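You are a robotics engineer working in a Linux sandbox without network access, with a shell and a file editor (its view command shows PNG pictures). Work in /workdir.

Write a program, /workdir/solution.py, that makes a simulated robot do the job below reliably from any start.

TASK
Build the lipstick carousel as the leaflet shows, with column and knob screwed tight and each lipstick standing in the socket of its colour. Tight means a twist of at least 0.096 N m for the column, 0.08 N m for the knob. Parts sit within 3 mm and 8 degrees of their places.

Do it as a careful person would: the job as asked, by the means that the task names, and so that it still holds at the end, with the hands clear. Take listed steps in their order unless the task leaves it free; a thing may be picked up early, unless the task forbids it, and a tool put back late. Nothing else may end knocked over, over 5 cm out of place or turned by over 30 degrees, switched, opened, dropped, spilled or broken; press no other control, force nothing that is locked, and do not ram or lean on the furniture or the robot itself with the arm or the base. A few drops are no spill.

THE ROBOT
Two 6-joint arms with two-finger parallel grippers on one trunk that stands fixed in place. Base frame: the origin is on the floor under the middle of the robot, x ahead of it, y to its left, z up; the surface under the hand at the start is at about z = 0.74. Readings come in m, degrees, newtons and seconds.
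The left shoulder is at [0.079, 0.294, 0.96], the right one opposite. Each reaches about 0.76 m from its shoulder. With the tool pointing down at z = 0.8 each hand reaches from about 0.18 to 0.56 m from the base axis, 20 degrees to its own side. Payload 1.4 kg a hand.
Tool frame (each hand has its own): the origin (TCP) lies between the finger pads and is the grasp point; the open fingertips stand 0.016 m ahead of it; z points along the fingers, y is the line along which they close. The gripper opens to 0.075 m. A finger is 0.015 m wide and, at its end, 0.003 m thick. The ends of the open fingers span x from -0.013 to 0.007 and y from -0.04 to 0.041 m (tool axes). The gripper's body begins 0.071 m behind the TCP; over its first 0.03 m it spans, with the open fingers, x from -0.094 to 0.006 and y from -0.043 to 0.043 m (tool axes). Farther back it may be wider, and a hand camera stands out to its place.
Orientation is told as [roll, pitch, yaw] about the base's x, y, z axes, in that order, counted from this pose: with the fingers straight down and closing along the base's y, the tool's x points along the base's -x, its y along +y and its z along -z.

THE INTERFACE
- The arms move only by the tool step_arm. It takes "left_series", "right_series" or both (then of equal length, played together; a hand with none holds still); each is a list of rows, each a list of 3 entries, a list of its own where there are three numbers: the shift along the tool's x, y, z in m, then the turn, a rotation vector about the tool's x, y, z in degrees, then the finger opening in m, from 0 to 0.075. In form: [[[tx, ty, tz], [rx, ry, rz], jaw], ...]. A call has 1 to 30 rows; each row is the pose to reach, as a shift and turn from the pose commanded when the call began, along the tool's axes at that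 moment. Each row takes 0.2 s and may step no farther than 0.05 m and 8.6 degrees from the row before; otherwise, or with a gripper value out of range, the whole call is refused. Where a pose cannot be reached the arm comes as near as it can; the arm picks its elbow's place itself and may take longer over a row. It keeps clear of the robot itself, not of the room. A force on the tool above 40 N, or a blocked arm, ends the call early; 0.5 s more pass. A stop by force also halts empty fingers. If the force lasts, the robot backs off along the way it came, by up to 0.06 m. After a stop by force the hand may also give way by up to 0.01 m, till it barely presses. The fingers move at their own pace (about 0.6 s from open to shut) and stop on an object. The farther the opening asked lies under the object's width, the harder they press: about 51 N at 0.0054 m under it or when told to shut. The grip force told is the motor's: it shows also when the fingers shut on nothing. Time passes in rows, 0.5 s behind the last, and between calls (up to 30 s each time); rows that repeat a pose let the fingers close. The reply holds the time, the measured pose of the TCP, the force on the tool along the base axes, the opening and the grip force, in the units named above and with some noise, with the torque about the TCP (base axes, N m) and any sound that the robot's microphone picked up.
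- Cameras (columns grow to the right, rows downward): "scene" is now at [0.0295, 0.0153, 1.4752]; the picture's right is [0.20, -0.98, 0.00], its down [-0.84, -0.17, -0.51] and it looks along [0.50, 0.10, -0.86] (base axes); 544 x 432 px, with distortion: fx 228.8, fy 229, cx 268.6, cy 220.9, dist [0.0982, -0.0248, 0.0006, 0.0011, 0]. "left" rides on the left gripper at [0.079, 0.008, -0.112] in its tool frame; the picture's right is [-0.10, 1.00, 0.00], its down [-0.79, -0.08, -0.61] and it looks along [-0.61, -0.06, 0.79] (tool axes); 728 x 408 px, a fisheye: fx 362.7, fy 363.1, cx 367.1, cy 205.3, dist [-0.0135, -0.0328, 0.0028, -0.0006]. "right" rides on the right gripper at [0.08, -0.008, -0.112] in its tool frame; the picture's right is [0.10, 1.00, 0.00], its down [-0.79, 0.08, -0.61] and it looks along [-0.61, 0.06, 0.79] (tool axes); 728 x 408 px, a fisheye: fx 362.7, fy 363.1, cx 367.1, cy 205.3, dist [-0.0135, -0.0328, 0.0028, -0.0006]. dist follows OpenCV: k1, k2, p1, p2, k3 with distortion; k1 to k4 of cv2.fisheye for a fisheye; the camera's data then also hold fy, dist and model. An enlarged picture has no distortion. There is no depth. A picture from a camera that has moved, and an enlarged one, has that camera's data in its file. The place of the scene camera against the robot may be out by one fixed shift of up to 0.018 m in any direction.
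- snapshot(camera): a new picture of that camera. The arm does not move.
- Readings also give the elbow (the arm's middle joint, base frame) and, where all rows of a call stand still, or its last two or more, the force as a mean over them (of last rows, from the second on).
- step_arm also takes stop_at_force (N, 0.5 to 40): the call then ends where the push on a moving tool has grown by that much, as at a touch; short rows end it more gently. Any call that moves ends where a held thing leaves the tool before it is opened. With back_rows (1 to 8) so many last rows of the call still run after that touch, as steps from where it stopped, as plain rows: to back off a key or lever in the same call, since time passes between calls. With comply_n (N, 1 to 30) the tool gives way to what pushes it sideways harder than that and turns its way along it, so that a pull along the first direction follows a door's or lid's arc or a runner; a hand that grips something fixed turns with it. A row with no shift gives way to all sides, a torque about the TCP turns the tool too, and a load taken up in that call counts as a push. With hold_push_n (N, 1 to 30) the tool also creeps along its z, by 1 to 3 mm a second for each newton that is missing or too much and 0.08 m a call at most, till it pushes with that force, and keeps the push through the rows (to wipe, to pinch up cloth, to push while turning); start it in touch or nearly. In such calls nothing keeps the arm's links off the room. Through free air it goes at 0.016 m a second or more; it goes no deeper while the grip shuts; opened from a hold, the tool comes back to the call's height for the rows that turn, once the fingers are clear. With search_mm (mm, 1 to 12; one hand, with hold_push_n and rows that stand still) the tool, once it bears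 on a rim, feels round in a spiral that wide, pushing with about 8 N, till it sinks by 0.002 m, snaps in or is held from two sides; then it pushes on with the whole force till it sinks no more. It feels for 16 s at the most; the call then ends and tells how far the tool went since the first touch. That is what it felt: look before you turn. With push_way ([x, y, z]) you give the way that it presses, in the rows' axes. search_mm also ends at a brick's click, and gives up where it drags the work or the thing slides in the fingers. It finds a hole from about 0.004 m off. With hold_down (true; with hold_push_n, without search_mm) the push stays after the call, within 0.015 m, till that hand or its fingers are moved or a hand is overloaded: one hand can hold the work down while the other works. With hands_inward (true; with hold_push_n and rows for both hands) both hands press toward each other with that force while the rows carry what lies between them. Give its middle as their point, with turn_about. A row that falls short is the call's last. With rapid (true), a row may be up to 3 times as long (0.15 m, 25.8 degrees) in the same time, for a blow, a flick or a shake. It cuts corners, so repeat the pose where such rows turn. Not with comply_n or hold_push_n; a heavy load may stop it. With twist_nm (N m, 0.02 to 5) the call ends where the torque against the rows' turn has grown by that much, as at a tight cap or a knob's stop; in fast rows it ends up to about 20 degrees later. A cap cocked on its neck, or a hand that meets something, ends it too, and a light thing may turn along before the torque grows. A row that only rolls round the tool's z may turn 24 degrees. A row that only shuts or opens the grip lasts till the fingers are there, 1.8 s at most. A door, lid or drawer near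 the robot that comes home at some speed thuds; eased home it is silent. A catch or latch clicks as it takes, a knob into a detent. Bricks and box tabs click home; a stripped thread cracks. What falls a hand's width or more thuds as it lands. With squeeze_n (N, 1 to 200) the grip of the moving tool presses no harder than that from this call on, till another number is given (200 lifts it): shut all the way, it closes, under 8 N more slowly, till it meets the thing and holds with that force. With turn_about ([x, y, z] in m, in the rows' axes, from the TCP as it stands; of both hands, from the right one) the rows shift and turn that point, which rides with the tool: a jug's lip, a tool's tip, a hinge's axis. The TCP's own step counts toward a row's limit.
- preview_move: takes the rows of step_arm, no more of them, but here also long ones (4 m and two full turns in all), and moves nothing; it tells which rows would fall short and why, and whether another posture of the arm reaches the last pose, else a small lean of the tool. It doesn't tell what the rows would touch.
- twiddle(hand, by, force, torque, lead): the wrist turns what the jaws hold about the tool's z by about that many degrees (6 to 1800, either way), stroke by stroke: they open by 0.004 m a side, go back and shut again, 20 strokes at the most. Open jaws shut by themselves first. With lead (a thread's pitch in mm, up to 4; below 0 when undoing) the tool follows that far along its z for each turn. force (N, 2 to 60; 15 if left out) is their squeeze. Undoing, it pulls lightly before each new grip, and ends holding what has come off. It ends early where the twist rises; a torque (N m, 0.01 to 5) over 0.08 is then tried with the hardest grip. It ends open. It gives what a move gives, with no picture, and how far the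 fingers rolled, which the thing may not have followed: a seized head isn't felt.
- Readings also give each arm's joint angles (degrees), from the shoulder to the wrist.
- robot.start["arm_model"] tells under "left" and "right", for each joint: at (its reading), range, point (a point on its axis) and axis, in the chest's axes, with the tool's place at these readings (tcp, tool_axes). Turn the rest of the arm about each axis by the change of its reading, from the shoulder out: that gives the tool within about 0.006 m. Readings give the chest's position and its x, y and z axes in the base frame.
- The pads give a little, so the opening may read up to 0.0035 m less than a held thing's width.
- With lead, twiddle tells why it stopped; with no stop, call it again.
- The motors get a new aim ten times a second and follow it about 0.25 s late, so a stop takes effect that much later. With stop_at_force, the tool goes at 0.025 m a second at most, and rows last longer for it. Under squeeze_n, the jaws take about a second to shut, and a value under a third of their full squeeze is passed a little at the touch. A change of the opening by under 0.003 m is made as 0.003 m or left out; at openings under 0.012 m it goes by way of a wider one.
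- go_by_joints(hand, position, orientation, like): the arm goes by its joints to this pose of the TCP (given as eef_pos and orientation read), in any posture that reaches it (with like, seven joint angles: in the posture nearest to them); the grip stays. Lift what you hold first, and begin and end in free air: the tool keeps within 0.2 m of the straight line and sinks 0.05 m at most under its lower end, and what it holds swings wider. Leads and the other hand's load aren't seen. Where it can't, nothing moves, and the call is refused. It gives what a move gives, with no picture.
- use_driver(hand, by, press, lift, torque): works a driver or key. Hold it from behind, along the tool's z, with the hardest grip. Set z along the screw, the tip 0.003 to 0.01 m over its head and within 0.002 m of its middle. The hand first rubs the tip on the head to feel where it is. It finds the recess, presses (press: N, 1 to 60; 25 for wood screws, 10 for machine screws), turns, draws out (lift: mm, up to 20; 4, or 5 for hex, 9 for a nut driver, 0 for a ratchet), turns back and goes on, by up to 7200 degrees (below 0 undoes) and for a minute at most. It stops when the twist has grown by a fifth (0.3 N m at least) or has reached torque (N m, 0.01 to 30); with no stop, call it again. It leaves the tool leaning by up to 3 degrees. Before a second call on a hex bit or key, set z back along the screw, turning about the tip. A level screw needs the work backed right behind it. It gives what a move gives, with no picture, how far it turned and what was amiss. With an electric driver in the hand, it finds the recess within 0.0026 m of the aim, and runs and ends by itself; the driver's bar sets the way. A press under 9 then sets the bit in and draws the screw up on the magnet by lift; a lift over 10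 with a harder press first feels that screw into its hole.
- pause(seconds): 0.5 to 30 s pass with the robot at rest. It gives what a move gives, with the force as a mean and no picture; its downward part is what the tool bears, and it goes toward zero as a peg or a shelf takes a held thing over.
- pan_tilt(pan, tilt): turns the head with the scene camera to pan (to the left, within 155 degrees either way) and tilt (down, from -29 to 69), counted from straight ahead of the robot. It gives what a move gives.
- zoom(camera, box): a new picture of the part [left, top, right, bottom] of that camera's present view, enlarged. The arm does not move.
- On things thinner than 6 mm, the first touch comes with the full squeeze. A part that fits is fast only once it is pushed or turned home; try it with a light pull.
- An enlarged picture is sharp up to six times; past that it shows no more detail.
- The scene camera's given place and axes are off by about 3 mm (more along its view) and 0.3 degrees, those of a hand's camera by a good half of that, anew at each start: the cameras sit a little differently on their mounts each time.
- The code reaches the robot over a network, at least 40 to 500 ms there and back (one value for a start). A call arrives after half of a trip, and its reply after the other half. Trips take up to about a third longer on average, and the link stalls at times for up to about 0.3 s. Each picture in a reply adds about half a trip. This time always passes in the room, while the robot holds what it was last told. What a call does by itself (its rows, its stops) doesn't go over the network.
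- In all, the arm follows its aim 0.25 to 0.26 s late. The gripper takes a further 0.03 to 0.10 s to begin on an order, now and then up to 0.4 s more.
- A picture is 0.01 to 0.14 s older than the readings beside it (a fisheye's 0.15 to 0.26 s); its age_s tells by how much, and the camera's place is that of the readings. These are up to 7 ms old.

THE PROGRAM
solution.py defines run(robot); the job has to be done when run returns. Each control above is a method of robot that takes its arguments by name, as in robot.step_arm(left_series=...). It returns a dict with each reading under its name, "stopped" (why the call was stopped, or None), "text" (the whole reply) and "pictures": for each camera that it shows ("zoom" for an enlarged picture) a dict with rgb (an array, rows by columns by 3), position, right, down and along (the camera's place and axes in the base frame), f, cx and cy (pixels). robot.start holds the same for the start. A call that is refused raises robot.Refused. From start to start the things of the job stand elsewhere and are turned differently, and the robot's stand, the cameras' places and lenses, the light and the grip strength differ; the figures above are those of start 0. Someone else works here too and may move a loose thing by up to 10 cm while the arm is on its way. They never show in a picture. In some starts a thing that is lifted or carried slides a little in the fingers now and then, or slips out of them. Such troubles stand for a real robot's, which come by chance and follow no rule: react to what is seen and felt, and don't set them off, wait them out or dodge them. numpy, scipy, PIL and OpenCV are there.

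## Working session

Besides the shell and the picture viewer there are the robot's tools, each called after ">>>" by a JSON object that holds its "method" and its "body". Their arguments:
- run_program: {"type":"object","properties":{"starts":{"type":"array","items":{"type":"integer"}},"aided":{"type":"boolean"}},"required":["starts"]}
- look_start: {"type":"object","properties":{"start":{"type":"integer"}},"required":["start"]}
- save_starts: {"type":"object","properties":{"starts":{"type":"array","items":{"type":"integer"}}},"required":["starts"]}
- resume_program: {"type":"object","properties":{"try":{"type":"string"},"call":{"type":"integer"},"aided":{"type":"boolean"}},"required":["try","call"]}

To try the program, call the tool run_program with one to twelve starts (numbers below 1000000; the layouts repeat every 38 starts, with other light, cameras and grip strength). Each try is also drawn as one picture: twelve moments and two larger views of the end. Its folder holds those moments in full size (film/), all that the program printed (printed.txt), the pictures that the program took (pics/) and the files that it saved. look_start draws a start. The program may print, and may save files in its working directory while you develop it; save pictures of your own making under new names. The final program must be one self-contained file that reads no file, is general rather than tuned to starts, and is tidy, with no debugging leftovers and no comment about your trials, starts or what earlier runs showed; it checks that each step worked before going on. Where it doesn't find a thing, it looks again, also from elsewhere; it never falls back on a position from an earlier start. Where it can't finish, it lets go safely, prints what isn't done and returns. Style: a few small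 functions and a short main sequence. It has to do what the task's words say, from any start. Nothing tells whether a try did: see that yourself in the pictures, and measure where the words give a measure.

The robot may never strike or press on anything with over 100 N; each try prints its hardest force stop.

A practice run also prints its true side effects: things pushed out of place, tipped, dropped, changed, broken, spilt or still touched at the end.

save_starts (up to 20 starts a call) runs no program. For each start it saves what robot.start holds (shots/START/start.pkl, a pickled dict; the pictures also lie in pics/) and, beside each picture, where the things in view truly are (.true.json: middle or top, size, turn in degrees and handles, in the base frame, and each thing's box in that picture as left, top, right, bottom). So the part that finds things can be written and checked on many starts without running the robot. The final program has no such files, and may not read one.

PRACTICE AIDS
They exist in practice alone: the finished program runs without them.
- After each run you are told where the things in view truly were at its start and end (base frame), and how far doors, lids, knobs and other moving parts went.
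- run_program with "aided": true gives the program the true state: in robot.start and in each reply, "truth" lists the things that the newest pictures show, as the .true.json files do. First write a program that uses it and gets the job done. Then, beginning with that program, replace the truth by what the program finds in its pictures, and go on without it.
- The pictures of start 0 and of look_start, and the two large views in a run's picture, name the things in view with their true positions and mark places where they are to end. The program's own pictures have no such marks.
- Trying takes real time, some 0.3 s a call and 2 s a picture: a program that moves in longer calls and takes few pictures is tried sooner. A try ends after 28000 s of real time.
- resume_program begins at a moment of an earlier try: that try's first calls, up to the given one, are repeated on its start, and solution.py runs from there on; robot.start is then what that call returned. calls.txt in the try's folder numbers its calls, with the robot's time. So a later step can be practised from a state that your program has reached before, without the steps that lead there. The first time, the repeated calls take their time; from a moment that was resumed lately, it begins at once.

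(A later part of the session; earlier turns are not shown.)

```bash
cd /workdir; sed -n 52,200p src/25_parts.py; head -12 src/30_vision.py; cat src/35_finding.py src/40_gripper.py
```

```text
        for side in np.outer((-1, 1), np.cross(Z, way)):
            s.box(16.8 * way + 2 * side, 73.2 * way + 4.8 * side + 14.6 * Z)
            for off, out in ((1.85, -side), (5, side)):
                s.line(22 * way + off * side + 14.9 * Z, 68 * way + off * side + 14.9 * Z, out, "bright")
    return s


SOCKETS = 42 * circle(5)[:, :2]


def make_upper_tier():
    s = Shape().tube(57.8, 0, 4.5, 5.6).tube(12.3, 0, 23.5, 5.6)
    s.rim(58, 4.7, "bright", outline=1).rim(58, 3.5, "bright", outline=-1)
    s.rim(12.4, 23.6, "any").rim(-5.4, 23.6, "bright")
    for at in SOCKETS:
        s.tube(13.4, 0, 21.3, 10.8, at)
        for side, level in ((1, 21.6), (-1, 19.5)):
            s.rim(13.7, level, "vivid", at, side).rim(-10.2, level, "vivid", at, side)
    return s


def make_divider():
    s = Shape().box((-25, -1.5, 0), (25, 1.5, 60))
    for y in (-1.5, 1.5):
        s.line((-22, y, 60), (22, y, 60), Z + Y * y, "any")
        for sign in (-1, 1):
            s.line((sign * 25, y, 14), (sign * 25, y, 57), sign * X + Y * y, "any")
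    for x, z in grid([-25, 25], [0, 60]):
        s.line((x, -1, z), (x, 1, z), unit(np.array([x, 0, z - 30])), "rose")
    return s


def make_column():
    s = Shape().bar(12.4, 0, 50, "gold").rim(-5.3, 0, "any")
    return s.tube(5, 0, 86).flank((0, 0, 53), (0, 0, 84), 4.9, "gold").rim(4.8, 85.5, "gold", outline=1)


def make_knob():
    s = Shape().tube(13.3, 11.5, 24.2).tube(6, 0, 27).tube(9.6, 0, 16).dome(13.7, 23.2, 27.4, "gold")
    s.flank((0, 0, 13), (0, 0, 23), 13.6, "gold").flank((0, 0, 1), (0, 0, 7), 9.8, "gold")
    s.rim(13.7, 11.7, "gold", outline=-1).rim(13.8, 24.8, "any", outline=-1)
    return s.rim(10, 0, "any").rim(-5.45, 0, "any")


def make_lipstick(colour):
    s = Shape().tube(9.7, 0, 72).rim(9.8, 0.5, colour, outline=-1).rim(9.3, 71, colour, outline=1)
    s.flank((0, 0, 2), (0, 0, 18), 9.7, colour).flank((0, 0, 29), (0, 0, 70), 9.55, colour)
    return s.band(10, 19.8, 26.5, colour)


def make_leaflet():
    """The sheet, from the middle of its lower edge, with the wedge that it lies on."""
    s = Shape().box((-8, -211, -200), (297, 211, 0)).line((0, -205, 0), (0, 205, 0), -X, "white")
    for sign in (-1, 1):
        s.line((5, sign * 210, 0), (290, sign * 210, 0), sign * Y, "white")
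    return s


LEAFLET = make_leaflet()
SLOPE = shift(z=-6 * MM) @ spin(Y, -60 * DEG)
# ---------------------------------------------------------------- pictures

WOOD = np.array([0.22, 0.40])
# Each colour is a patch in the plane of log(red / green) and log(green / blue): the two ends
# of its middle line and its half width.
COLOURS = {
    "wood": ((0.21, 0.38), (0.28, 0.50), 0.06),
    "board": ((-0.08, 0.06), (-0.04, 0.12), 0.05),
    "white": ((0.04, 0.07), (0.10, 0.19), 0.05),
    "gold": ((0.12, 0.40), (0.42, 1.05), 0.065),
    "rose": ((0.26, 0.04), (0.53, 0.07), 0.07),
    "red": ((0.95, 0.03), (1.60, 0.03), 0.2),
# ---------------------------------------------------------------- finding the parts

FLIP = spin(X, np.pi)
STANDING = HERE[None]
ROUND = 10


def lying(radius, count=24):
    return shift(z=radius * MM) @ spin(Z, np.arange(count) * 2 * np.pi / count) @ spin(Y, np.pi / 2)


class Kind:
    """A kind of part: its shape and colour, and its postures, the ways it may lie on a flat top.

    A turn by period degrees leaves it the same. twins are turns about its middle that leave its
    outline much the same, and marks are the coloured patches that tell them apart. leans are the
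    ways it may tip within the play of a slot.
    """

    def __init__(self, name, shape, colour, postures, period=ROUND, twins=STANDING, marks=(), leans=STANDING):
        self.name, self.shape, self.colour, self.skin, self.period = name, shape, colour, shape.skin(), period
        self.middle, self.size = shift(z=shape.high[2] / 2), norm(shape.high - shape.low) / 2
        self.postures = [pose(at=carry(lies, self.middle[:3, 3]) * [-1, -1, 0]) @ lies for lies in postures]
        self.twins, self.marks, self.leans = self.middle @ twins @ inv(self.middle), marks, leans
        points = RANDOM.uniform(shape.low - 12 * MM, shape.high + 12 * MM, (20000, 3))
        depth = shape.distance(points)
        self.inside = points[depth < 0][:80]
        self.outside = points[(depth > 7 * MM) & (norm(points[:, :2], axis=1) > shape.high[0])][:60]

    def alike(self, T):
        """The poses that cannot be told from this one."""
        if self.period == ROUND:
            T = frame(T[:3, 2], T[:3, 3], Z)
        return T @ turns(360, self.period)

    def doubt(self, T, move, flat=False):
        """The covariance of a pose whose outside may be off by so much."""
        scale = np.array([0.03, 0.03, 1]) if flat else 1
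        to_origin = repivot(T[:3, 3] - (T @ self.middle)[:3, 3])
        return to_origin @ spread(scale * move / self.size, move * np.where(flat, [1, 1, 0.08], 1)) @ to_origin.T


class Part:
    """A part that is "lost", "missing" after a search, "loose", "held" or "built" in.

    It is flat if it lies on a level top.
    """

    def __init__(self, kind, state="lost", pose=None):
        self.kind, self.state, self.pose, self.flat = kind, state, pose, False

    @property
    def middle(self):
        return (self.pose @ self.kind.middle)[:3, 3]


class Hull:
    """For each cell of a space over the table, how well the views agree that it has a colour."""

    STEP = 4 * MM

    def __init__(self, views, low, high, things):
        axes = [np.arange(a, b, self.STEP, np.float32) for a, b in zip(low, high)]
        self.low, self.size, self.cells = np.array(low), [len(axis) for axis in axes], grid(*axes)
        self.views, self.count, self.free = [], np.full(len(self.cells), 0.5, np.float32), True
        for view in views:
            near = np.flatnonzero(norm(self.cells - view.place[:3, 3].astype(np.float32), axis=1) < 0.42)
            pixels = view.project(self.cells[near]).astype(np.float32)
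            shown = view.shows(self.cells[near], pixels)
            self.views.append((view, near[shown], pixels[shown]))
            self.count[near[shown]] += 1
        self.seen = self.count.reshape(self.size) > 1
        self.clear(things)

    def clear(self, things):
        """Leaves out the cells that known things fill."""
        self.free &= clearance(self.cells, things, 3 * MM).reshape(self.size) > 2 * MM

    def glow(self, colour):
        glow = np.full(len(self.cells), 0.2, np.float32)
        for view, cells, pixels in self.views:
            glow[cells] += view.pick(view.likeness(colour), pixels)
        return (glow / self.count).reshape(self.size)

    def guesses(self, kind):
        """For each likely place of a kind of part, the poses that best fill the cells of its
        colour there, each with whether it lies flat. Places on the table come first."""
        glow = self.glow(kind.colour)
        unexplained = glow * self.free

        def score(poses):
            inside, outside = (ndimage.map_coordinates(
                cells, np.moveaxis((carry(poses, points) - self.low) / self.STEP, -1, 0), order=1).mean(-1)
                for cells, points in ((unexplained, kind.inside), (glow, kind.outside)))
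            return inside - 0.8 * outside

        strength = ndimage.uniform_filter((unexplained * self.seen)[:, :, :12].max(2), 5)[::2, ::2]
        best = np.argsort(-strength, None)[:min(8000 // sum(map(len, kind.postures)), 9 + (strength > 0.2).sum())]
        x, y = np.array(np.unravel_index(best, strength.shape)) * 2 * self.STEP + self.low[:2, None]
        beyond = beyond_board(x, y)
        spots = np.vstack([shift(x, y, 0)[beyond < 20 * MM], shift(x, y, TABLE)[beyond > 0]])[:, None]
        tries = [spots @ lies for lies in kind.postures]
        scores = [score(some) for some in tries]
        for spot in peaks(spots[:, 0, :3, 3], np.hstack(scores).max(1), 5, 25 * MM):
            near = norm((spots - spots[spot])[:, 0, :3, 3], axis=1) < 20 * MM
            seeds = [some[near].reshape(-1, 4, 4)[marks[near].argmax()] for some, marks in zip(tries, scores)]
            seeds = np.array([climb(score, seed, kind.doubt(seed, 4 * MM, True), 5, 150) for seed in seeds])
            best = seeds[score(seeds).argmax()]
            yield [(seed, True) for seed in seeds] + [(climb(score, best, kind.doubt(best, 7 * MM), count=200), False)]
        strength = ndimage.uniform_filter(unexplained * self.seen, 4).ravel()
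        for cell in self.cells[peaks(self.cells, strength, 4, 25 * MM)]:
            seeds = pose(Rotation.random(600, RANDOM).as_rotvec(), RANDOM.normal(cell, kind.size / 4, (600, 3))) @ inv(kind.middle)
            yield [(climb(score, seed, kind.doubt(seed, 5 * MM), count=200), False) for seed in seeds[np.argsort(-score(seeds))[:3]]]


def best_views(views, kind, T, count=5):
    """The nearest of the views that show most of a part."""
    middle = (T @ kind.middle)[:3, 3]
    shown = [view for view in views if view.shows(carry(T, kind.inside)).mean() > 0.5]
    return sorted(shown, key=lambda view: view.pixel_size(middle))[:count]


def fit_part(kind, guesses, views, hiders):
    """The best fit to several views from rough guesses at one place."""
    views, fits = best_views(views, kind, guesses[0][0]), []
    for guess, flat in guesses if views else ():
        for reach in (5 * MM, 3 * MM) if kind.marks else (5 * MM,):
            twins = guess @ kind.twins
            guess = twins[np.argmax(sum(agreement(view, kind.marks, twins) for view in views))]
            fit = Fit(kind.shape, guess, kind.doubt(guess, 4 * MM, flat), views, hiders, reach, slop=0.35 * MM)
            guess = fit.pose
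        ways = unit(np.array([view.place[:3, 3] for view in views]) - fit.pose[:3, 3])
        afloat = abs(room_for(kind.skin, fit.pose, hiders))
        fit.merit += fit.total * (0.06 * flat - max(afloat - 1.5 * MM, 0) / (12 * MM))
        fit.flat, fit.sure = flat, fit.share > 0.55 and afloat < 2.5 * MM and cdist(ways, ways).max() > 0.4
        fits.append(fit)
    return max(fits, key=lambda fit: fit.merit, default=None)


def find_part(kind, hull, views, hiders):
    """The best fit of a kind of part anywhere in a hull, or None."""
    fits = []
    for guesses in hull.guesses(kind):
        fits += filter(None, [fit_part(kind, guesses, views, hiders)])
        if fits and fits[-1].sure and fits[-1].share > 0.75:
            break
    return max(fits, key=lambda fit: fit.merit, default=None)


def track(kind, guess, near, far, views, hiders, slop=0.25 * MM):
    """The fit within a near doubt of a guess or, if that is poor, a clearly better one from farther off."""
    fit = Fit(kind.shape, guess, near, views, hiders, 4 * MM, slop=slop)
    for doubt, count in ((far, 1500), (30 * far, 9000)):
        if fit.share > (0.65 if doubt is far else 0.35) or fit.total < 15:
            break
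        poses = nudge(guess, RANDOM.multivariate_normal(np.zeros(6), doubt, count, method="cholesky"))
        scores = sum(contrast(view, *fit.edges_in(view, hiders)[::2], poses) for view in views)
        starts = poses[peaks(carry(poses, kind.middle[:3, 3]), scores, 12, 2.5 * MM)]
        if kind.period != ROUND and kind.marks:
            starts = [twins[np.argmax(sum(agreement(view, kind.marks, twins) for view in views))]
                      for twins in starts[:, None] @ kind.twins]
        others = [Fit(kind.shape, start, near, views, hiders, 5 * MM, slop=slop) for start in starts]
        others = [other for other in others if other.share > max(fit.share + 0.15, 0.5)
                  and (clearance(carry(other.pose, kind.inside), hiders) < 0).mean() < 0.3]
        fit = max([fit, *others], key=lambda fit: fit.merit)
    return fit


def find_leaflet(views):
    """The leaflet's pose, or None."""
    white = np.vstack([grid([6, 14], range(-200, 201, 20), [0]), grid(range(20, 290, 20), [-204, 204], [0])]) * MM
    wood = np.vstack([grid([-8, -20], range(-200, 201, 20), [0]), grid(range(0, 130, 10), [-218, 218], [0])]) * MM

    def score(poses):
        return sum(agreement(view, [(white, "white", 0.01), (wood, "wood", 0.01)], poses) for view in views)

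    x, y, yaw = grid(np.arange(0.11, 0.3, 0.014), np.arange(-0.2, 0.21, 0.04), np.arange(-24, 25, 6) * DEG).T
    guesses = shift(x, y) @ spin(Z, yaw) @ SLOPE
    doubt = spread([0.1 * DEG, 0.3 * DEG, 3 * DEG], [8 * MM, 20 * MM, 0.5 * MM])
    guess = climb(score, guesses[score(guesses).argmax()], doubt, count=150)
    fit = Fit(LEAFLET, guess, doubt, views, reach=10 * MM)
    return fit.pose if fit.share > 0.4 else None


def turns(stop, step):
    return spin(Z, np.arange(0, stop, step) * DEG)


SLOTS = np.vstack([radius * MM * circle(4) for radius in range(24, 68, 4)]) + 13 * MM * Z
COLLARS = (np.pad(SOCKETS, ((0, 0), (0, 1)))[:, None] + 12.2 * circle(16) + 21.5 * Z) * MM
FOOT = Kind("foot", make_foot(), "white", [STANDING])
RING = Kind("bearing ring", make_ring(), "white", [STANDING])
LOWER_TIER = Kind("lower tier", make_lower_tier(), "white", [STANDING], 90, turns(90, 1) @ spin(Z, -45 * DEG), [(SLOTS, "dark", 1)])
UPPER_TIER = Kind("upper tier", make_upper_tier(), "white", [STANDING], 72, turns(72, 1) @ spin(Z, -36 * DEG),
                  [(np.vstack(COLLARS), "vivid", 1)])
DIVIDER = Kind("divider", make_divider(), "rose", [turns(180, 15), lying(1.5, 12) @ spin(Z, np.pi / 2)], 180,
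               leans=shift(z=5 * MM) @ spin(X, np.array([0, -5.7, 5.7]) * DEG) @ shift(z=-5 * MM))
COLUMN = Kind("column", make_column(), "gold", [STANDING, lying(12.5)])
KNOB = Kind("knob", make_knob(), "gold", [STANDING, shift(z=28 * MM) @ FLIP[None], lying(14, 12)])
LIPSTICKS = [Kind(colour + " lipstick", make_lipstick(colour), colour, [STANDING, lying(10)[:12]], ROUND, np.array([HERE, FLIP]),
                  [(10 * MM * circle(16) + 23 * MM * Z, colour, -1)]) for colour in ("red", "orange", "pink", "purple", "brown")]
# ---------------------------------------------------------------- the gripper's shape

OPEN = 75 * MM
TIP = 16 * MM
# A finger in slices, in millimetres: the tool's z, its x from and to, and its thickness.
FINGER = np.array([(16, -6, 6, 2.7), (-12, -31, 6, 7.5), (-43, -58, 6, 20.5), (-60, -94, 6, 26), (-80, -94, 6, 29)])


def gripper_outlines(opening):
    """Sets of points in the tool's frame whose convex hulls cover the gripper."""
    outlines = [grid([-94, -40, 8], np.linspace(-45, 45, 7), [-64, -95]) * MM]
    for side in (-1, 1):
        rings = [grid([low, high], [0, thick], [z]) * MM for z, low, high, thick in FINGER]
        rings = [(ring + opening / 2 * Y) * [1, side, 1] for ring in rings]
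        outlines += [np.vstack([a, (a + b) / 2, b]) for a, b in zip(rings, rings[1:])]
    return outlines


def gripper_balls(opening):
    """Balls that fill the gripper and its camera, in the tool's frame."""
    balls = []
    for z in (14.5, 9, 3, -4, -12, -21, -31, -42, -54, -66):
        low, high, thick = (np.interp(-z, -FINGER[:, 0], column) for column in FINGER.T[1:])
        for x in np.linspace(low + thick / 2, high - thick / 2, int(2 + (high - low - thick) / (4 + thick / 2))):
            balls += [(x, side * (opening / MM + thick) / 2, z, thick / 2) for side in (-1, 1)]
    wide = max(43, opening / MM / 2 + 30) - 14
    balls += [(x, y, -81, 15) for x, y in grid(np.linspace(-81, -6, 5), np.linspace(-wide, wide, 5))]
    balls += [(x, side * (opening / MM / 2 + 14), z, 8) for x, z in ((-72, -57), (-86, -63)) for side in (-1, 1)]
    balls += [(-44, 0, z, 33) for z in (-110, -135, -165)]
    balls += [(x, 0, -126, 18) for x in (0, 22, 44, 66)] + [(87, 0, -123, 25)]
    return np.array(balls) * MM


def gripper_corners(opening):
    """The few of those balls that stand out farthest."""
    balls = gripper_balls(opening)
    return balls[np.unique((balls[:, :3] @ unit(grid([-1, -0.3, 0.3, 1], [-0.3, 0.3], [0.3, 1])).T + balls[:, 3:]).argmax(0))]


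def hand_view(picture, tool, mount, opening, cast):
    """The view of a hand's camera, with the gripper masked out."""
    view = View(picture, tool @ mount, cast)
    view.mask([carry(tool, points) for points in gripper_outlines(opening)], int(2 + picture["f"] / 150))
    view.fence = np.r_[tool[:3, 0], tool[:3, 0] @ tool[:3, 3] + 7 * MM]
    return view


def true_mount(pictures, mount):
    """The camera's place on the gripper, corrected by the outline of the wide open fingers."""
    outline = Shape()
    for side in (-1, 1):
        for start, end, out in (((6, 40.4, 13), (6, 44.4, -9), Y), ((6, 46.7, -16), (6, 58.8, -45), Y),
                                ((-9, 37.2, 12), (-50, 39.65, -34), -Y), ((4, 37.7, 16), (-4, 37.6, 16), -Y)):
            outline.line(np.multiply(start, (1, side, 1)), np.multiply(end, (1, side, 1)), side * out, "dark")
    views = [View(picture, mount) for picture in pictures]
    fit = Fit(outline, np.eye(4), spread(0.17 * DEG, 2 * MM), views, reach=4 * MM)
    return inv(fit.pose) @ mount if fit.share > 0.5 else mount
```

```bash
cd /workdir; cat src/45_kinematics.py src/50_arm.py src/55_grips.py
```

```text
# ---------------------------------------------------------------- the arm's geometry

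DOWN = spin(Y, np.pi)
SHOULDERS = {"left": shift(0.06, 0.3, 0.96), "right": shift(0.06, -0.3, 0.96)}
AXES = [Z, Y, Y, Y, X, Z]
LINKS = np.array([(0, 0, 0), (20, 0, 0), (0, 0, 264), (245, 0, 60), (0, 0, -74), (0, 0, 0)]) * MM
WRIST = np.array([-44, 0, -166.3]) * MM
LIMITS = np.array([(-120, 120), (-85, 112), (-66, 81), (-170, -9), (-72, 72), (-110, 110)]) * DEG
# Balls that fill the arm: the link, the place in it and the radius.
ARM_BALLS = np.array([(1, 0, 0, z, 42) for z in (110, 160, 210)] + [(2, 0, 0, 0, 52), (2, 20, 0, 55, 48)]
                     + [(2, x, 0, 60, 36) for x in (70, 115, 160, 205)]
                     + [(3, 0, 0, 0, 42), (3, 35, 0, -35, 36), (3, 45, 0, -74, 38)])


def link_frames(q):
    """The frames of the six links and of the tool, told from the shoulder."""
    frames = [np.eye(4)]
    for joint, (axis, link) in enumerate(zip(AXES, LINKS)):
        frames.append(frames[-1] @ pose(np.multiply.outer(q[..., joint], axis), link))
    return frames[1:] + [frames[-1] @ DOWN @ pose(at=-WRIST)]


def joints_for(T):
    """The joint angles for tool poses told from the shoulder."""
    x, y, z = np.moveaxis(carry(T, WRIST), -1, 0)
    pan = np.arctan2(y, x)
    R = spin(Z, -pan) @ T @ DOWN
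    pitch = np.arctan2(R[..., 0, 2], R[..., 2, 2])
    lean = -np.arcsin(np.clip(R[..., 1, 2], -1, 1))
    roll = np.arctan2(R[..., 1, 0], R[..., 1, 1])
    out = np.hypot(x, y) - LINKS[1, 0] - LINKS[4, 2] * np.sin(pitch)
    up = z - LINKS[4, 2] * np.cos(pitch)
    upper, fore = norm(LINKS[2]), norm(LINKS[3])
    bend = np.arccos(np.clip((out ** 2 + up ** 2 - upper ** 2 - fore ** 2) / (2 * upper * fore), -1, 1))
    shoulder = np.arctan2(out, up) - np.arctan2(fore * np.sin(bend), upper + fore * np.cos(bend))
    elbow = bend - np.arctan2(LINKS[3, 0], LINKS[3, 2])
    return np.stack([pan, shoulder, elbow, pitch - shoulder - elbow, lean, roll], -1)


def joint_room(q):
    """How far the joint that is nearest to its limit is from it; below 0 beyond it."""
    return np.minimum(q - LIMITS[:, 0], LIMITS[:, 1] - q).min(-1)


def arm_centres(q):
    """Where the middles of the arm's balls are, told from the shoulder."""
    frames = link_frames(q)
    return np.stack([carry(frames[ball[0]], ball[1:4] * MM) for ball in ARM_BALLS], -2)


class Calibration:
    """A Kalman filter that learns where a tool truly is for given readings of the motors.

    Its state: six joint offsets, the sag of three joints, the first joint's play, and twists of
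    the shoulder, of the tool and of a small rest that changes as the arm moves on.
    """

    DOUBT = np.r_[np.r_[[1.0] * 3, [2.5] * 3, [0.6] * 3, 0.03, [0.4] * 3] * DEG, [12 * MM] * 3,
                  [0.08 * DEG] * 3, 1 * MM, 1 * MM, 3 * MM, [0.09 * DEG] * 3, [0.55 * MM] * 3]
    PLAY = 0.1 * DEG

    def __init__(self, shoulder):
        self.shoulder, self.state, self.doubt = shoulder, np.zeros(28), np.diag(self.DOUBT ** 2)
        self.play = 0.0

    def tool(self, q, state=None):
        state = self.state if state is None else state
        offsets, sag, play, base, tool, rest = np.split(state, [6, 9, 10, 16, 22], -1)
        out = np.stack([norm(T[..., :2, 3], axis=-1) for T in link_frames(q)], -1)
        q = q + offsets
        q[..., 1:4] += sag * (out[..., 6:] - out[..., 1:4]) / 0.3
        q[..., 0] -= (self.PLAY + play[..., 0]) * self.play
        T = nudge(self.shoulder, base) @ link_frames(q)[-1] @ pose(tool[..., :3], tool[..., 3:])
        return nudge(T, rest)

    def reading_for(self, T, rounds=6):
        """The poses, told from the shoulder, that the motors read when the tool is truly at T."""
        reading = inv(self.shoulder) @ T
        for _ in range(rounds):
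            q = joints_for(reading)
            reading = link_frames(q)[-1] @ inv(self.tool(q)) @ T
        return reading

    def slope(self, q):
        return gap(self.tool(q), self.tool(q, self.state + 1e-5 * np.eye(28))).T / 1e-5

    def tool_doubt(self, q):
        slope = self.slope(q)
        return slope @ self.doubt @ slope.T

    def moved(self, way):
        """Takes note that the joints went through these angles."""
        steps = np.diff(way, axis=0)
        for turn in steps[:, 0]:
            self.play = np.clip(self.play + turn / self.PLAY, -1, 1)
        kept = np.r_[np.ones(22), np.full(6, np.exp(-0.05 - norm(steps, axis=1).sum() / 0.8))]
        self.doubt = np.outer(kept, kept) * self.doubt + np.diag((1 - kept ** 2) * self.DOUBT ** 2)
        self.state = kept * self.state

    def learn(self, q, seen, info):
        """Takes in a pose of the tool that a picture gave, with what it tells about each twist."""
        before = self.state
        for _ in range(3):
            slope = self.slope(q)
            gain = self.doubt @ slope.T @ np.linalg.solve(info @ slope @ self.doubt @ slope.T + np.eye(6), info)
            self.state = before + gain @ (gap(self.tool(q), seen) + slope @ (self.state - before))
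        self.doubt = self.doubt - gain @ slope @ self.doubt
        self.doubt = (self.doubt + self.doubt.T) / 2
# ---------------------------------------------------------------- moving an arm

HOME = np.array([0, -25, 22, -17, 0, 0]) * DEG
STRIDES = np.array([0.4, 0.4, 0.35, 0.25, 0.2, 0.12])
MOST_LAG = np.r_[[3 * DEG] * 3, [14 * MM] * 3]


def camera_place(picture):
    place = pose(at=picture["position"])
    place[:3, :3] = Rotation.from_matrix(np.column_stack([picture[key] for key in ("right", "down", "along")])).as_matrix()
    return place


class Arm:
    """One arm with its gripper and camera. Poses given to it are true ones, in the board's frame."""

    def __init__(self, robot, side):
        self.robot, self.side, self.read = robot, side, None
        self.calibration, self.shoulder = Calibration(SHOULDERS[side]), SHOULDERS[side]
        self.take_in(robot.start)
        self.aim, self.lag, self.opening = self.read, np.zeros(6), OPEN
        self.part, self.grip, self.span = None, None, OPEN
        picture = robot.start["pictures"][side]
        self.told_mount = inv(SHOULDERS[side] @ self.read) @ camera_place(picture)
        self.mount, self.cast = true_mount([picture], self.told_mount), colour_cast(picture)

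    def take_in(self, reply, way=()):
        """Keeps the readings of a reply. way holds the poses that the motors were led through."""
        read = pose(at=reply[self.side + "_eef_pos"])
        read[:3, :3] = Rotation.from_euler("xyz", reply[self.side + "_orientation"], degrees=True).as_matrix()
        read = inv(SHOULDERS[self.side]) @ read @ DOWN
        q = joints_for(read)
        if self.read is not None:
            passed = [p for p in map(joints_for, way) if abs(p[0] - q[0]) > 0.3 * DEG]
            self.calibration.moved([self.q, *passed, q])
        self.read, self.q, self.reply = read, q, reply
        self.width, self.force = reply[self.side + "_gripper_width"], np.array(reply[self.side + "_force"])

    @property
    def tool(self):
        return self.calibration.tool(self.q)

    @property
    def held(self):
        """The pose of the part in the fingers."""
        return self.tool @ inv(self.grip)

    def joints(self, tools):
        return joints_for(inv(self.shoulder) @ tools)

    def drive(self, tools, rest=1, touch=False, **options):
        """Leads the tool through poses, one in each row. Returns whether a twist stopped it.

        It aims off by as much as the motors lagged behind after the last move without touch.
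        """
        readings, aims = self.calibration.reading_for(np.asarray(tools)), [self.aim]
        for aim in nudge(readings, self.lag):
            aims += list(between(aims[-1], aim, 45 * MM, 8 * DEG))
        aims = np.array(aims[1:] + [aims[-1]] * rest)
        for batch in np.array_split(aims, -(-len(aims) // 30)):
            rows = [[twist[3:].tolist(), (twist[:3] / DEG).tolist(), float(self.opening)]
                    for twist in gap(HERE, inv(self.aim) @ batch)]
            reply = self.robot.step_arm(**{self.side + "_series": rows}, **options)
            self.take_in(reply, () if reply["stopped"] else nudge(batch, -self.lag))
            self.aim = self.read if reply["stopped"] else batch[-1]
            if reply["stopped"]:
                if "twist_nm" in options:
                    return True
                raise Trouble(f"the {self.side} arm was {reply['stopped']}")
        if not touch:
            self.lag = np.clip(gap(self.read, self.aim), -MOST_LAG, MOST_LAG)
        return False

    def move(self, tool, step=15 * MM, touch=False):
        """Moves the tool along a straight line."""
        self.drive(between(self.tool, tool, step), touch=touch)

    def miss(self, tool):
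        """How far the tool is from a pose, turns counted at a finger's length."""
        off = gap(self.tool, tool)
        return max(norm(off[3:]), 0.06 * norm(off[:3]))

    def settle(self, tool, within=1 * MM, step=8 * MM):
        """Moves the tool through free air, again if need be, till it is at this pose."""
        for _ in range(4):
            self.move(tool, step)
            if self.miss(tool) < within:
                return

    def jaws(self, opening, rest=2, **options):
        self.opening = float(np.clip(opening, 0, OPEN))
        rows = [[[0, 0, 0], [0, 0, 0], self.opening]] * (1 + rest)
        self.take_in(self.robot.step_arm(**{self.side + "_series": rows}, **options))

    def holds(self):
        """Whether the shut fingers have something of the expected span between them."""
        return -min(3.5 * MM, 0.7 * self.span) < self.width - self.span < 3 * MM

    def balls(self):
        """The gripper as it is now with what it holds, in the tool's frame."""
        balls = gripper_balls(max(self.width, self.opening))
        if self.part:
            skin = self.part.kind.skin.copy()
            skin[:, :3] = carry(inv(self.grip), skin[:, :3])
            balls = np.vstack([balls, skin])
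        return balls

    def body(self):
        """The whole arm as it stands, as a thing."""
        hand, tool = self.balls(), self.tool
        centres = np.vstack([carry(self.shoulder, arm_centres(self.joints(tool))), carry(tool, hand[:, :3])])
        return Shape().of_balls(np.column_stack([centres, np.r_[ARM_BALLS[:, 4] * MM, hand[:, 3]]])), HERE

    def room(self, tools, things, balls, most=30 * MM):
        """How far arm and balls stay clear of things with the tool at each pose."""
        centres, radii = carry(self.shoulder, arm_centres(self.joints(tools))), ARM_BALLS[:, 4] * MM
        links = (clearance(centres, things, most + radii) - radii).min(-1)
        camera = carry(tools, self.mount[:3, 3] - 10 * MM * Z)[..., None, :]
        itself = (norm(centres[..., :7, :] - camera, axis=-1) - radii[:7]).min(-1) - 28 * MM
        return np.minimum(np.minimum(links, itself), room_for(balls, tools, things, most))

    def reach(self, tools):
        """How far the joints, true and as read, are from their limits with the tool at each pose."""
        room = joint_room(self.joints(tools))
        near = room > 0
        if near.any():
            readings = self.calibration.reading_for(tools[near], 2)
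            room[near] = np.minimum(room[near], joint_room(joints_for(readings)) + 4 * DEG)
        return room

    def route(self, tool, things, shunned, margin):
        """Joint angles between which the arm can go straight to a pose, or None.

        It keeps a margin to things, and out of the shunned ones but for a steep way in or out.
        """
        tools, balls = np.array([self.tool, tool]), self.balls()
        ends, outward = self.joints(tools), np.array([[0.03], [0.07], [0.12]])
        exits = self.joints(np.concatenate([*(shift(z=outward) @ tools), *(tools @ shift(z=-outward))]))

        def room(q):
            return np.array([self.room(self.shoulder @ link_frames(q)[-1], some, balls) for some in (things, shunned)])

        def free(q):
            away = np.maximum(cdist(q * STRIDES, ends * STRIDES) - 0.02, 0)
            need = room_at_ends[:, None] - 1.5 * MM + np.multiply.outer([4 * margin, 0.3], away)
            return (room(q) >= np.minimum(need.min(2), [[margin], [0]])).all(0)

        room_at_ends = room(ends)
        for scatter in (0.04, 0.08, 0.15, 0.25):
            mixed = ends[0] + np.outer(RANDOM.uniform(0, 1, 70), ends[1] - ends[0])
            mixed[:20] = np.repeat(ends, 10, 0)
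            lifted = nudge(link_frames(mixed)[-1], RANDOM.normal(0, scatter / 2, (70, 6)) * [4, 4, 4, 0.6, 0.6, 1])
            nodes = np.clip(np.vstack([exits, joints_for(shift(z=scatter) @ lifted)]), LIMITS[:, 0], LIMITS[:, 1])
            nodes = np.vstack([ends, nodes[free(nodes)]])
            cost, known = cdist(nodes * STRIDES, nodes * STRIDES) + 0.02, set()
            for _ in range(60):
                length, before = dijkstra(cost, indices=1, return_predecessors=True)
                if not np.isfinite(length[0]):
                    break
                path = [0]
                while path[-1] != 1:
                    path.append(before[path[-1]])
                for a, b in set(zip(path, path[1:])) - known:
                    if not free(np.linspace(nodes[a], nodes[b], int(2 + cost[a, b] / 0.01))).all():
                        cost[a, b] = cost[b, a] = np.inf
                        break
                    known.add((a, b))
                else:
                    return nodes[path]
        return None

    def follow(self, route):
        """Goes from one set of joint angles to the next, slowing down at each."""
        way = []
        for a, b in zip(route, route[1:]):
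            count = int(2 + max(norm((b - a) * STRIDES) / 0.03, np.abs(b - a).max() / (5.5 * DEG)))
            share = np.arange(1, count + 1) / count
            way += list(a + np.outer(share - np.sin(2 * np.pi * share) / 12, b - a))
        self.drive(self.shoulder @ link_frames(np.array(way))[-1], rest=2)

    def picture(self, box=None):
        """A view from the hand's camera, placed as the motors tell."""
        for _ in range(3):
            if box is None:
                picture = self.robot.snapshot(camera=self.side)["pictures"][self.side]
            else:
                picture = self.robot.zoom(camera=self.side, box=box)["pictures"]["zoom"]
            moved = gap(SHOULDERS[self.side] @ self.read @ self.told_mount, camera_place(picture))
            if norm(moved[3:]) < 2.5 * MM:
                break
            self.take_in(self.robot.pause(seconds=0.5))
        return hand_view(picture, self.tool, self.mount, self.width, self.cast)

    def locate(self, view, hiders):
        """Learns from the board in a view of its own camera where the tool truly is."""
        to_camera = repivot((view.place - self.tool)[:3, 3])
        info = locate_camera(view, 1.5 * to_camera @ self.calibration.tool_doubt(self.q) @ to_camera.T, hiders)
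        if info is not None:
            self.calibration.learn(self.q, view.place @ inv(self.mount), 4 * to_camera.T @ info @ to_camera)
        view.place = self.tool @ self.mount
        return info is not None
# ---------------------------------------------------------------- choosing grips

SPARE = 12 * MM
BACK = shift(z=-50 * MM)
LIFT = 35 * MM
NO_WAY = -np.inf
# Where a part may be pinched, in millimetres and degrees: the width there, from and to which
# height, from and to which turn round its axis, how far beside the axis and at how much tilt.
HOLDS = {
    "ring": [(48, 0, 8, 0, 0, 0, 50)],
    "lower": [(28, 15, 29.5, 0, 90, 0, 50)],
    "divider": [(3, 25, 60, 0, 0, 14, 70), (50, 15, 60, 90, 90, 0, 110)],
    "column": [(25, 8, 50, 0, 0, 0, 130), (10, 52, 85, 0, 0, 0, 130)],
    "upper": [(25, 6, 23.5, 0, 72, 0, 50)],
    "knob": [(27, 11.5, 24.3, 0, 0, 0, 180), (19.6, 0, 8, 0, 0, 0, 180)],
    "lipstick": [(19.4, 27, 72, 0, 0, 0, 130), (19.8, 0, 20, 0, 0, 0, 180)],
}
GRIP = np.dtype([("tool", float, (4, 4)), ("width", float), ("merit", float)])


def liking(value, least, ample, weight=1):
    """0 where a value is ample, falling as it gets less, and NO_WAY below the least."""
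    return np.where(value < least, NO_WAY, weight * np.log(np.clip(value, least, ample) / ample))


def pad_contact(tools, low, high):
    """The length of the z axis between two heights that lies well within the pads."""
    x, _, z = np.moveaxis(carry(inv(tools), np.outer(np.linspace(low, high, 80), Z)), -1, 0) / MM
    slant = np.interp(-z, -FINGER[:, 0], FINGER[:, 1])
    return ((z < 15.5) & (z > -12) & (x < 4.5) & (x > slant + 1.5)).mean(-1) * (high - low)


@functools.cache
def grips_for(kind, count=1500):
    """Many ways to pinch a part: poses of the tool in the part's frame, with their merits."""
    found, draw = [], functools.partial(RANDOM.uniform, size=count)
    for width, low, high, first, last, aside, tilt in next(HOLDS[word] for word in kind.name.split() if word in HOLDS):
        tools = (spin(Z, draw(first, last) * DEG) @ shift(z=draw(low, high) * MM) @ DOWN
                 @ spin(Y, draw(-tilt, tilt) * DEG) @ shift(draw(-1.5, 2.5) * MM, 0, draw(-13, -3) * MM))
        contact = pad_contact(tools, low * MM, high * MM)
        tools = shift(draw(-aside, aside) * MM) @ tools
        itself, width = [(kind.shape, HERE)], width * MM
        shut = room_for(gripper_balls(width + 2 * MM), tools, itself, 3 * MM)
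        opened = np.minimum(*(room_for(gripper_balls(width + SPARE), tools @ shift(z=-back * MM), itself, 5 * MM)
                              for back in (0, 15)))
        grips = np.zeros(count, GRIP)
        grips["tool"], grips["width"] = tools, width
        sight = np.hypot(*unit(carry(tools, [0.08, 0, -0.112]) - tools[:, :3, 3])[:, :2].T)
        grips["merit"] = (liking(sight + 0.15, 0, 0.55, 0.5) + liking(contact, 3.5 * MM, min(high - low - 2, 16) * MM, 2)
                          + liking(opened, 1.5 * MM, 4.5 * MM) - 0.7 * len(found))
        found.append(grips[(grips["merit"] > NO_WAY) & (shut > 0.4 * MM)])
    return np.concatenate(found)


class Access:
    """How well an arm can have each grip on a part at each of some places: merits[grip, place].

    The open hand has to come and go along its fingers, and the shut one by the rise from above.
    At first only the reach and the hand's corners are tested.
    """

    def __init__(self, arm, grips, places, things, rise):
        self.arm, self.grips, self.places, self.things, self.rise = arm, grips, places, things, rise
        tools = places @ grips["tool"][:, None]
        slant = np.arccos(np.clip(-tools[..., 2, 2], -1, 1))
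        self.merits = np.where(slant < 100 * DEG, -0.5 * slant ** 2, NO_WAY)
        left = self.merits > NO_WAY
        for way in self.ways(tools[left])[::2]:
            self.merits[left] += liking(joint_room(arm.joints(way)), 1.5 * DEG, 12 * DEG, 0.4)
        for width in set(grips["width"]):
            left = (self.merits > NO_WAY) & (grips["width"] == width)[:, None]
            self.merits[left] += liking(room_for(gripper_corners(width + SPARE), tools[left], things, 3 * MM), 0.4 * MM, 3 * MM, 0.5)

    def ways(self, tools):
        return np.stack([tools, tools @ shift(z=-22 * MM), tools @ BACK,
                         shift(z=self.rise / 2) @ tools, shift(z=self.rise) @ tools])

    def confirm(self, bonus, batch=500):
        """Tests in full the pairs that promise most, given a bonus for each grip; drops the rest."""
        promise = self.merits + bonus[:, None] + RANDOM.uniform(0, 1, self.merits.shape)
        order = np.argsort(-promise, None)[:min((promise > NO_WAY).sum(), 8 * batch)]
        confirmed = np.full(self.merits.shape, NO_WAY)
        for start in range(0, len(order), batch):
            grip, place = np.unravel_index(order[start:start + batch], promise.shape)
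            for width in set(self.grips["width"][grip]):
                g, p = (index[self.grips["width"][grip] == width] for index in (grip, place))
                confirmed[g, p] = self.merits[g, p] + self.test(self.places[p] @ self.grips["tool"][g], width)
            if (confirmed > NO_WAY).sum() > batch / 3:
                break
        self.merits = confirmed

    def test(self, tools, width):
        balls, ways = gripper_balls(width + SPARE), self.ways(tools)
        merits, left = np.full(len(tools), NO_WAY), np.arange(len(tools))
        fingers, body = 9.0, 9.0
        for way in ways:
            fingers = np.minimum(fingers, room_for(balls[balls[:, 2] > -25 * MM], way[left], self.things, 4 * MM))
            body = np.minimum(body, self.arm.room(way[left], self.things, balls[balls[:, 2] <= -25 * MM], 15 * MM))
            good = (fingers > 0.4 * MM) & (body > 3 * MM)
            left, fingers, body = left[good], fingers[good], body[good]
        merits[left] = (liking(fingers, 0.4 * MM, 4 * MM, 0.5) + liking(body, 3 * MM, 15 * MM)
                        + liking(self.arm.reach(ways[::2, left]).min(0), 1 * DEG, 3 * DEG))
        return merits


Move = collections.namedtuple("Move", "merit arm grip start goal")


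def moves(arm, kind, start, goals, things, rise):
    """The best way for an arm to bring a part from a pose to each goal that it can, best first."""
    grips = grips_for(kind)
    take = Access(arm, grips, kind.alike(start), things, LIFT)
    keep = take.merits.max(1) > NO_WAY
    if not keep.any():
        return []
    take.grips, take.merits = grips[keep], take.merits[keep]
    put = Access(arm, take.grips, goals, things, rise)
    take.confirm(take.grips["merit"] + put.merits.max(1))
    put.confirm(take.grips["merit"] + take.merits.max(1))
    merits = put.merits + (take.grips["merit"] + take.merits.max(1))[:, None]
    found = [Move(merits[grip, goal], arm, take.grips[grip], take.places[take.merits[grip].argmax()], goals[goal])
             for goal, grip in enumerate(merits.argmax(0)) if merits[grip, goal] > NO_WAY]
    return sorted(found, key=lambda move: -move.merit)
```

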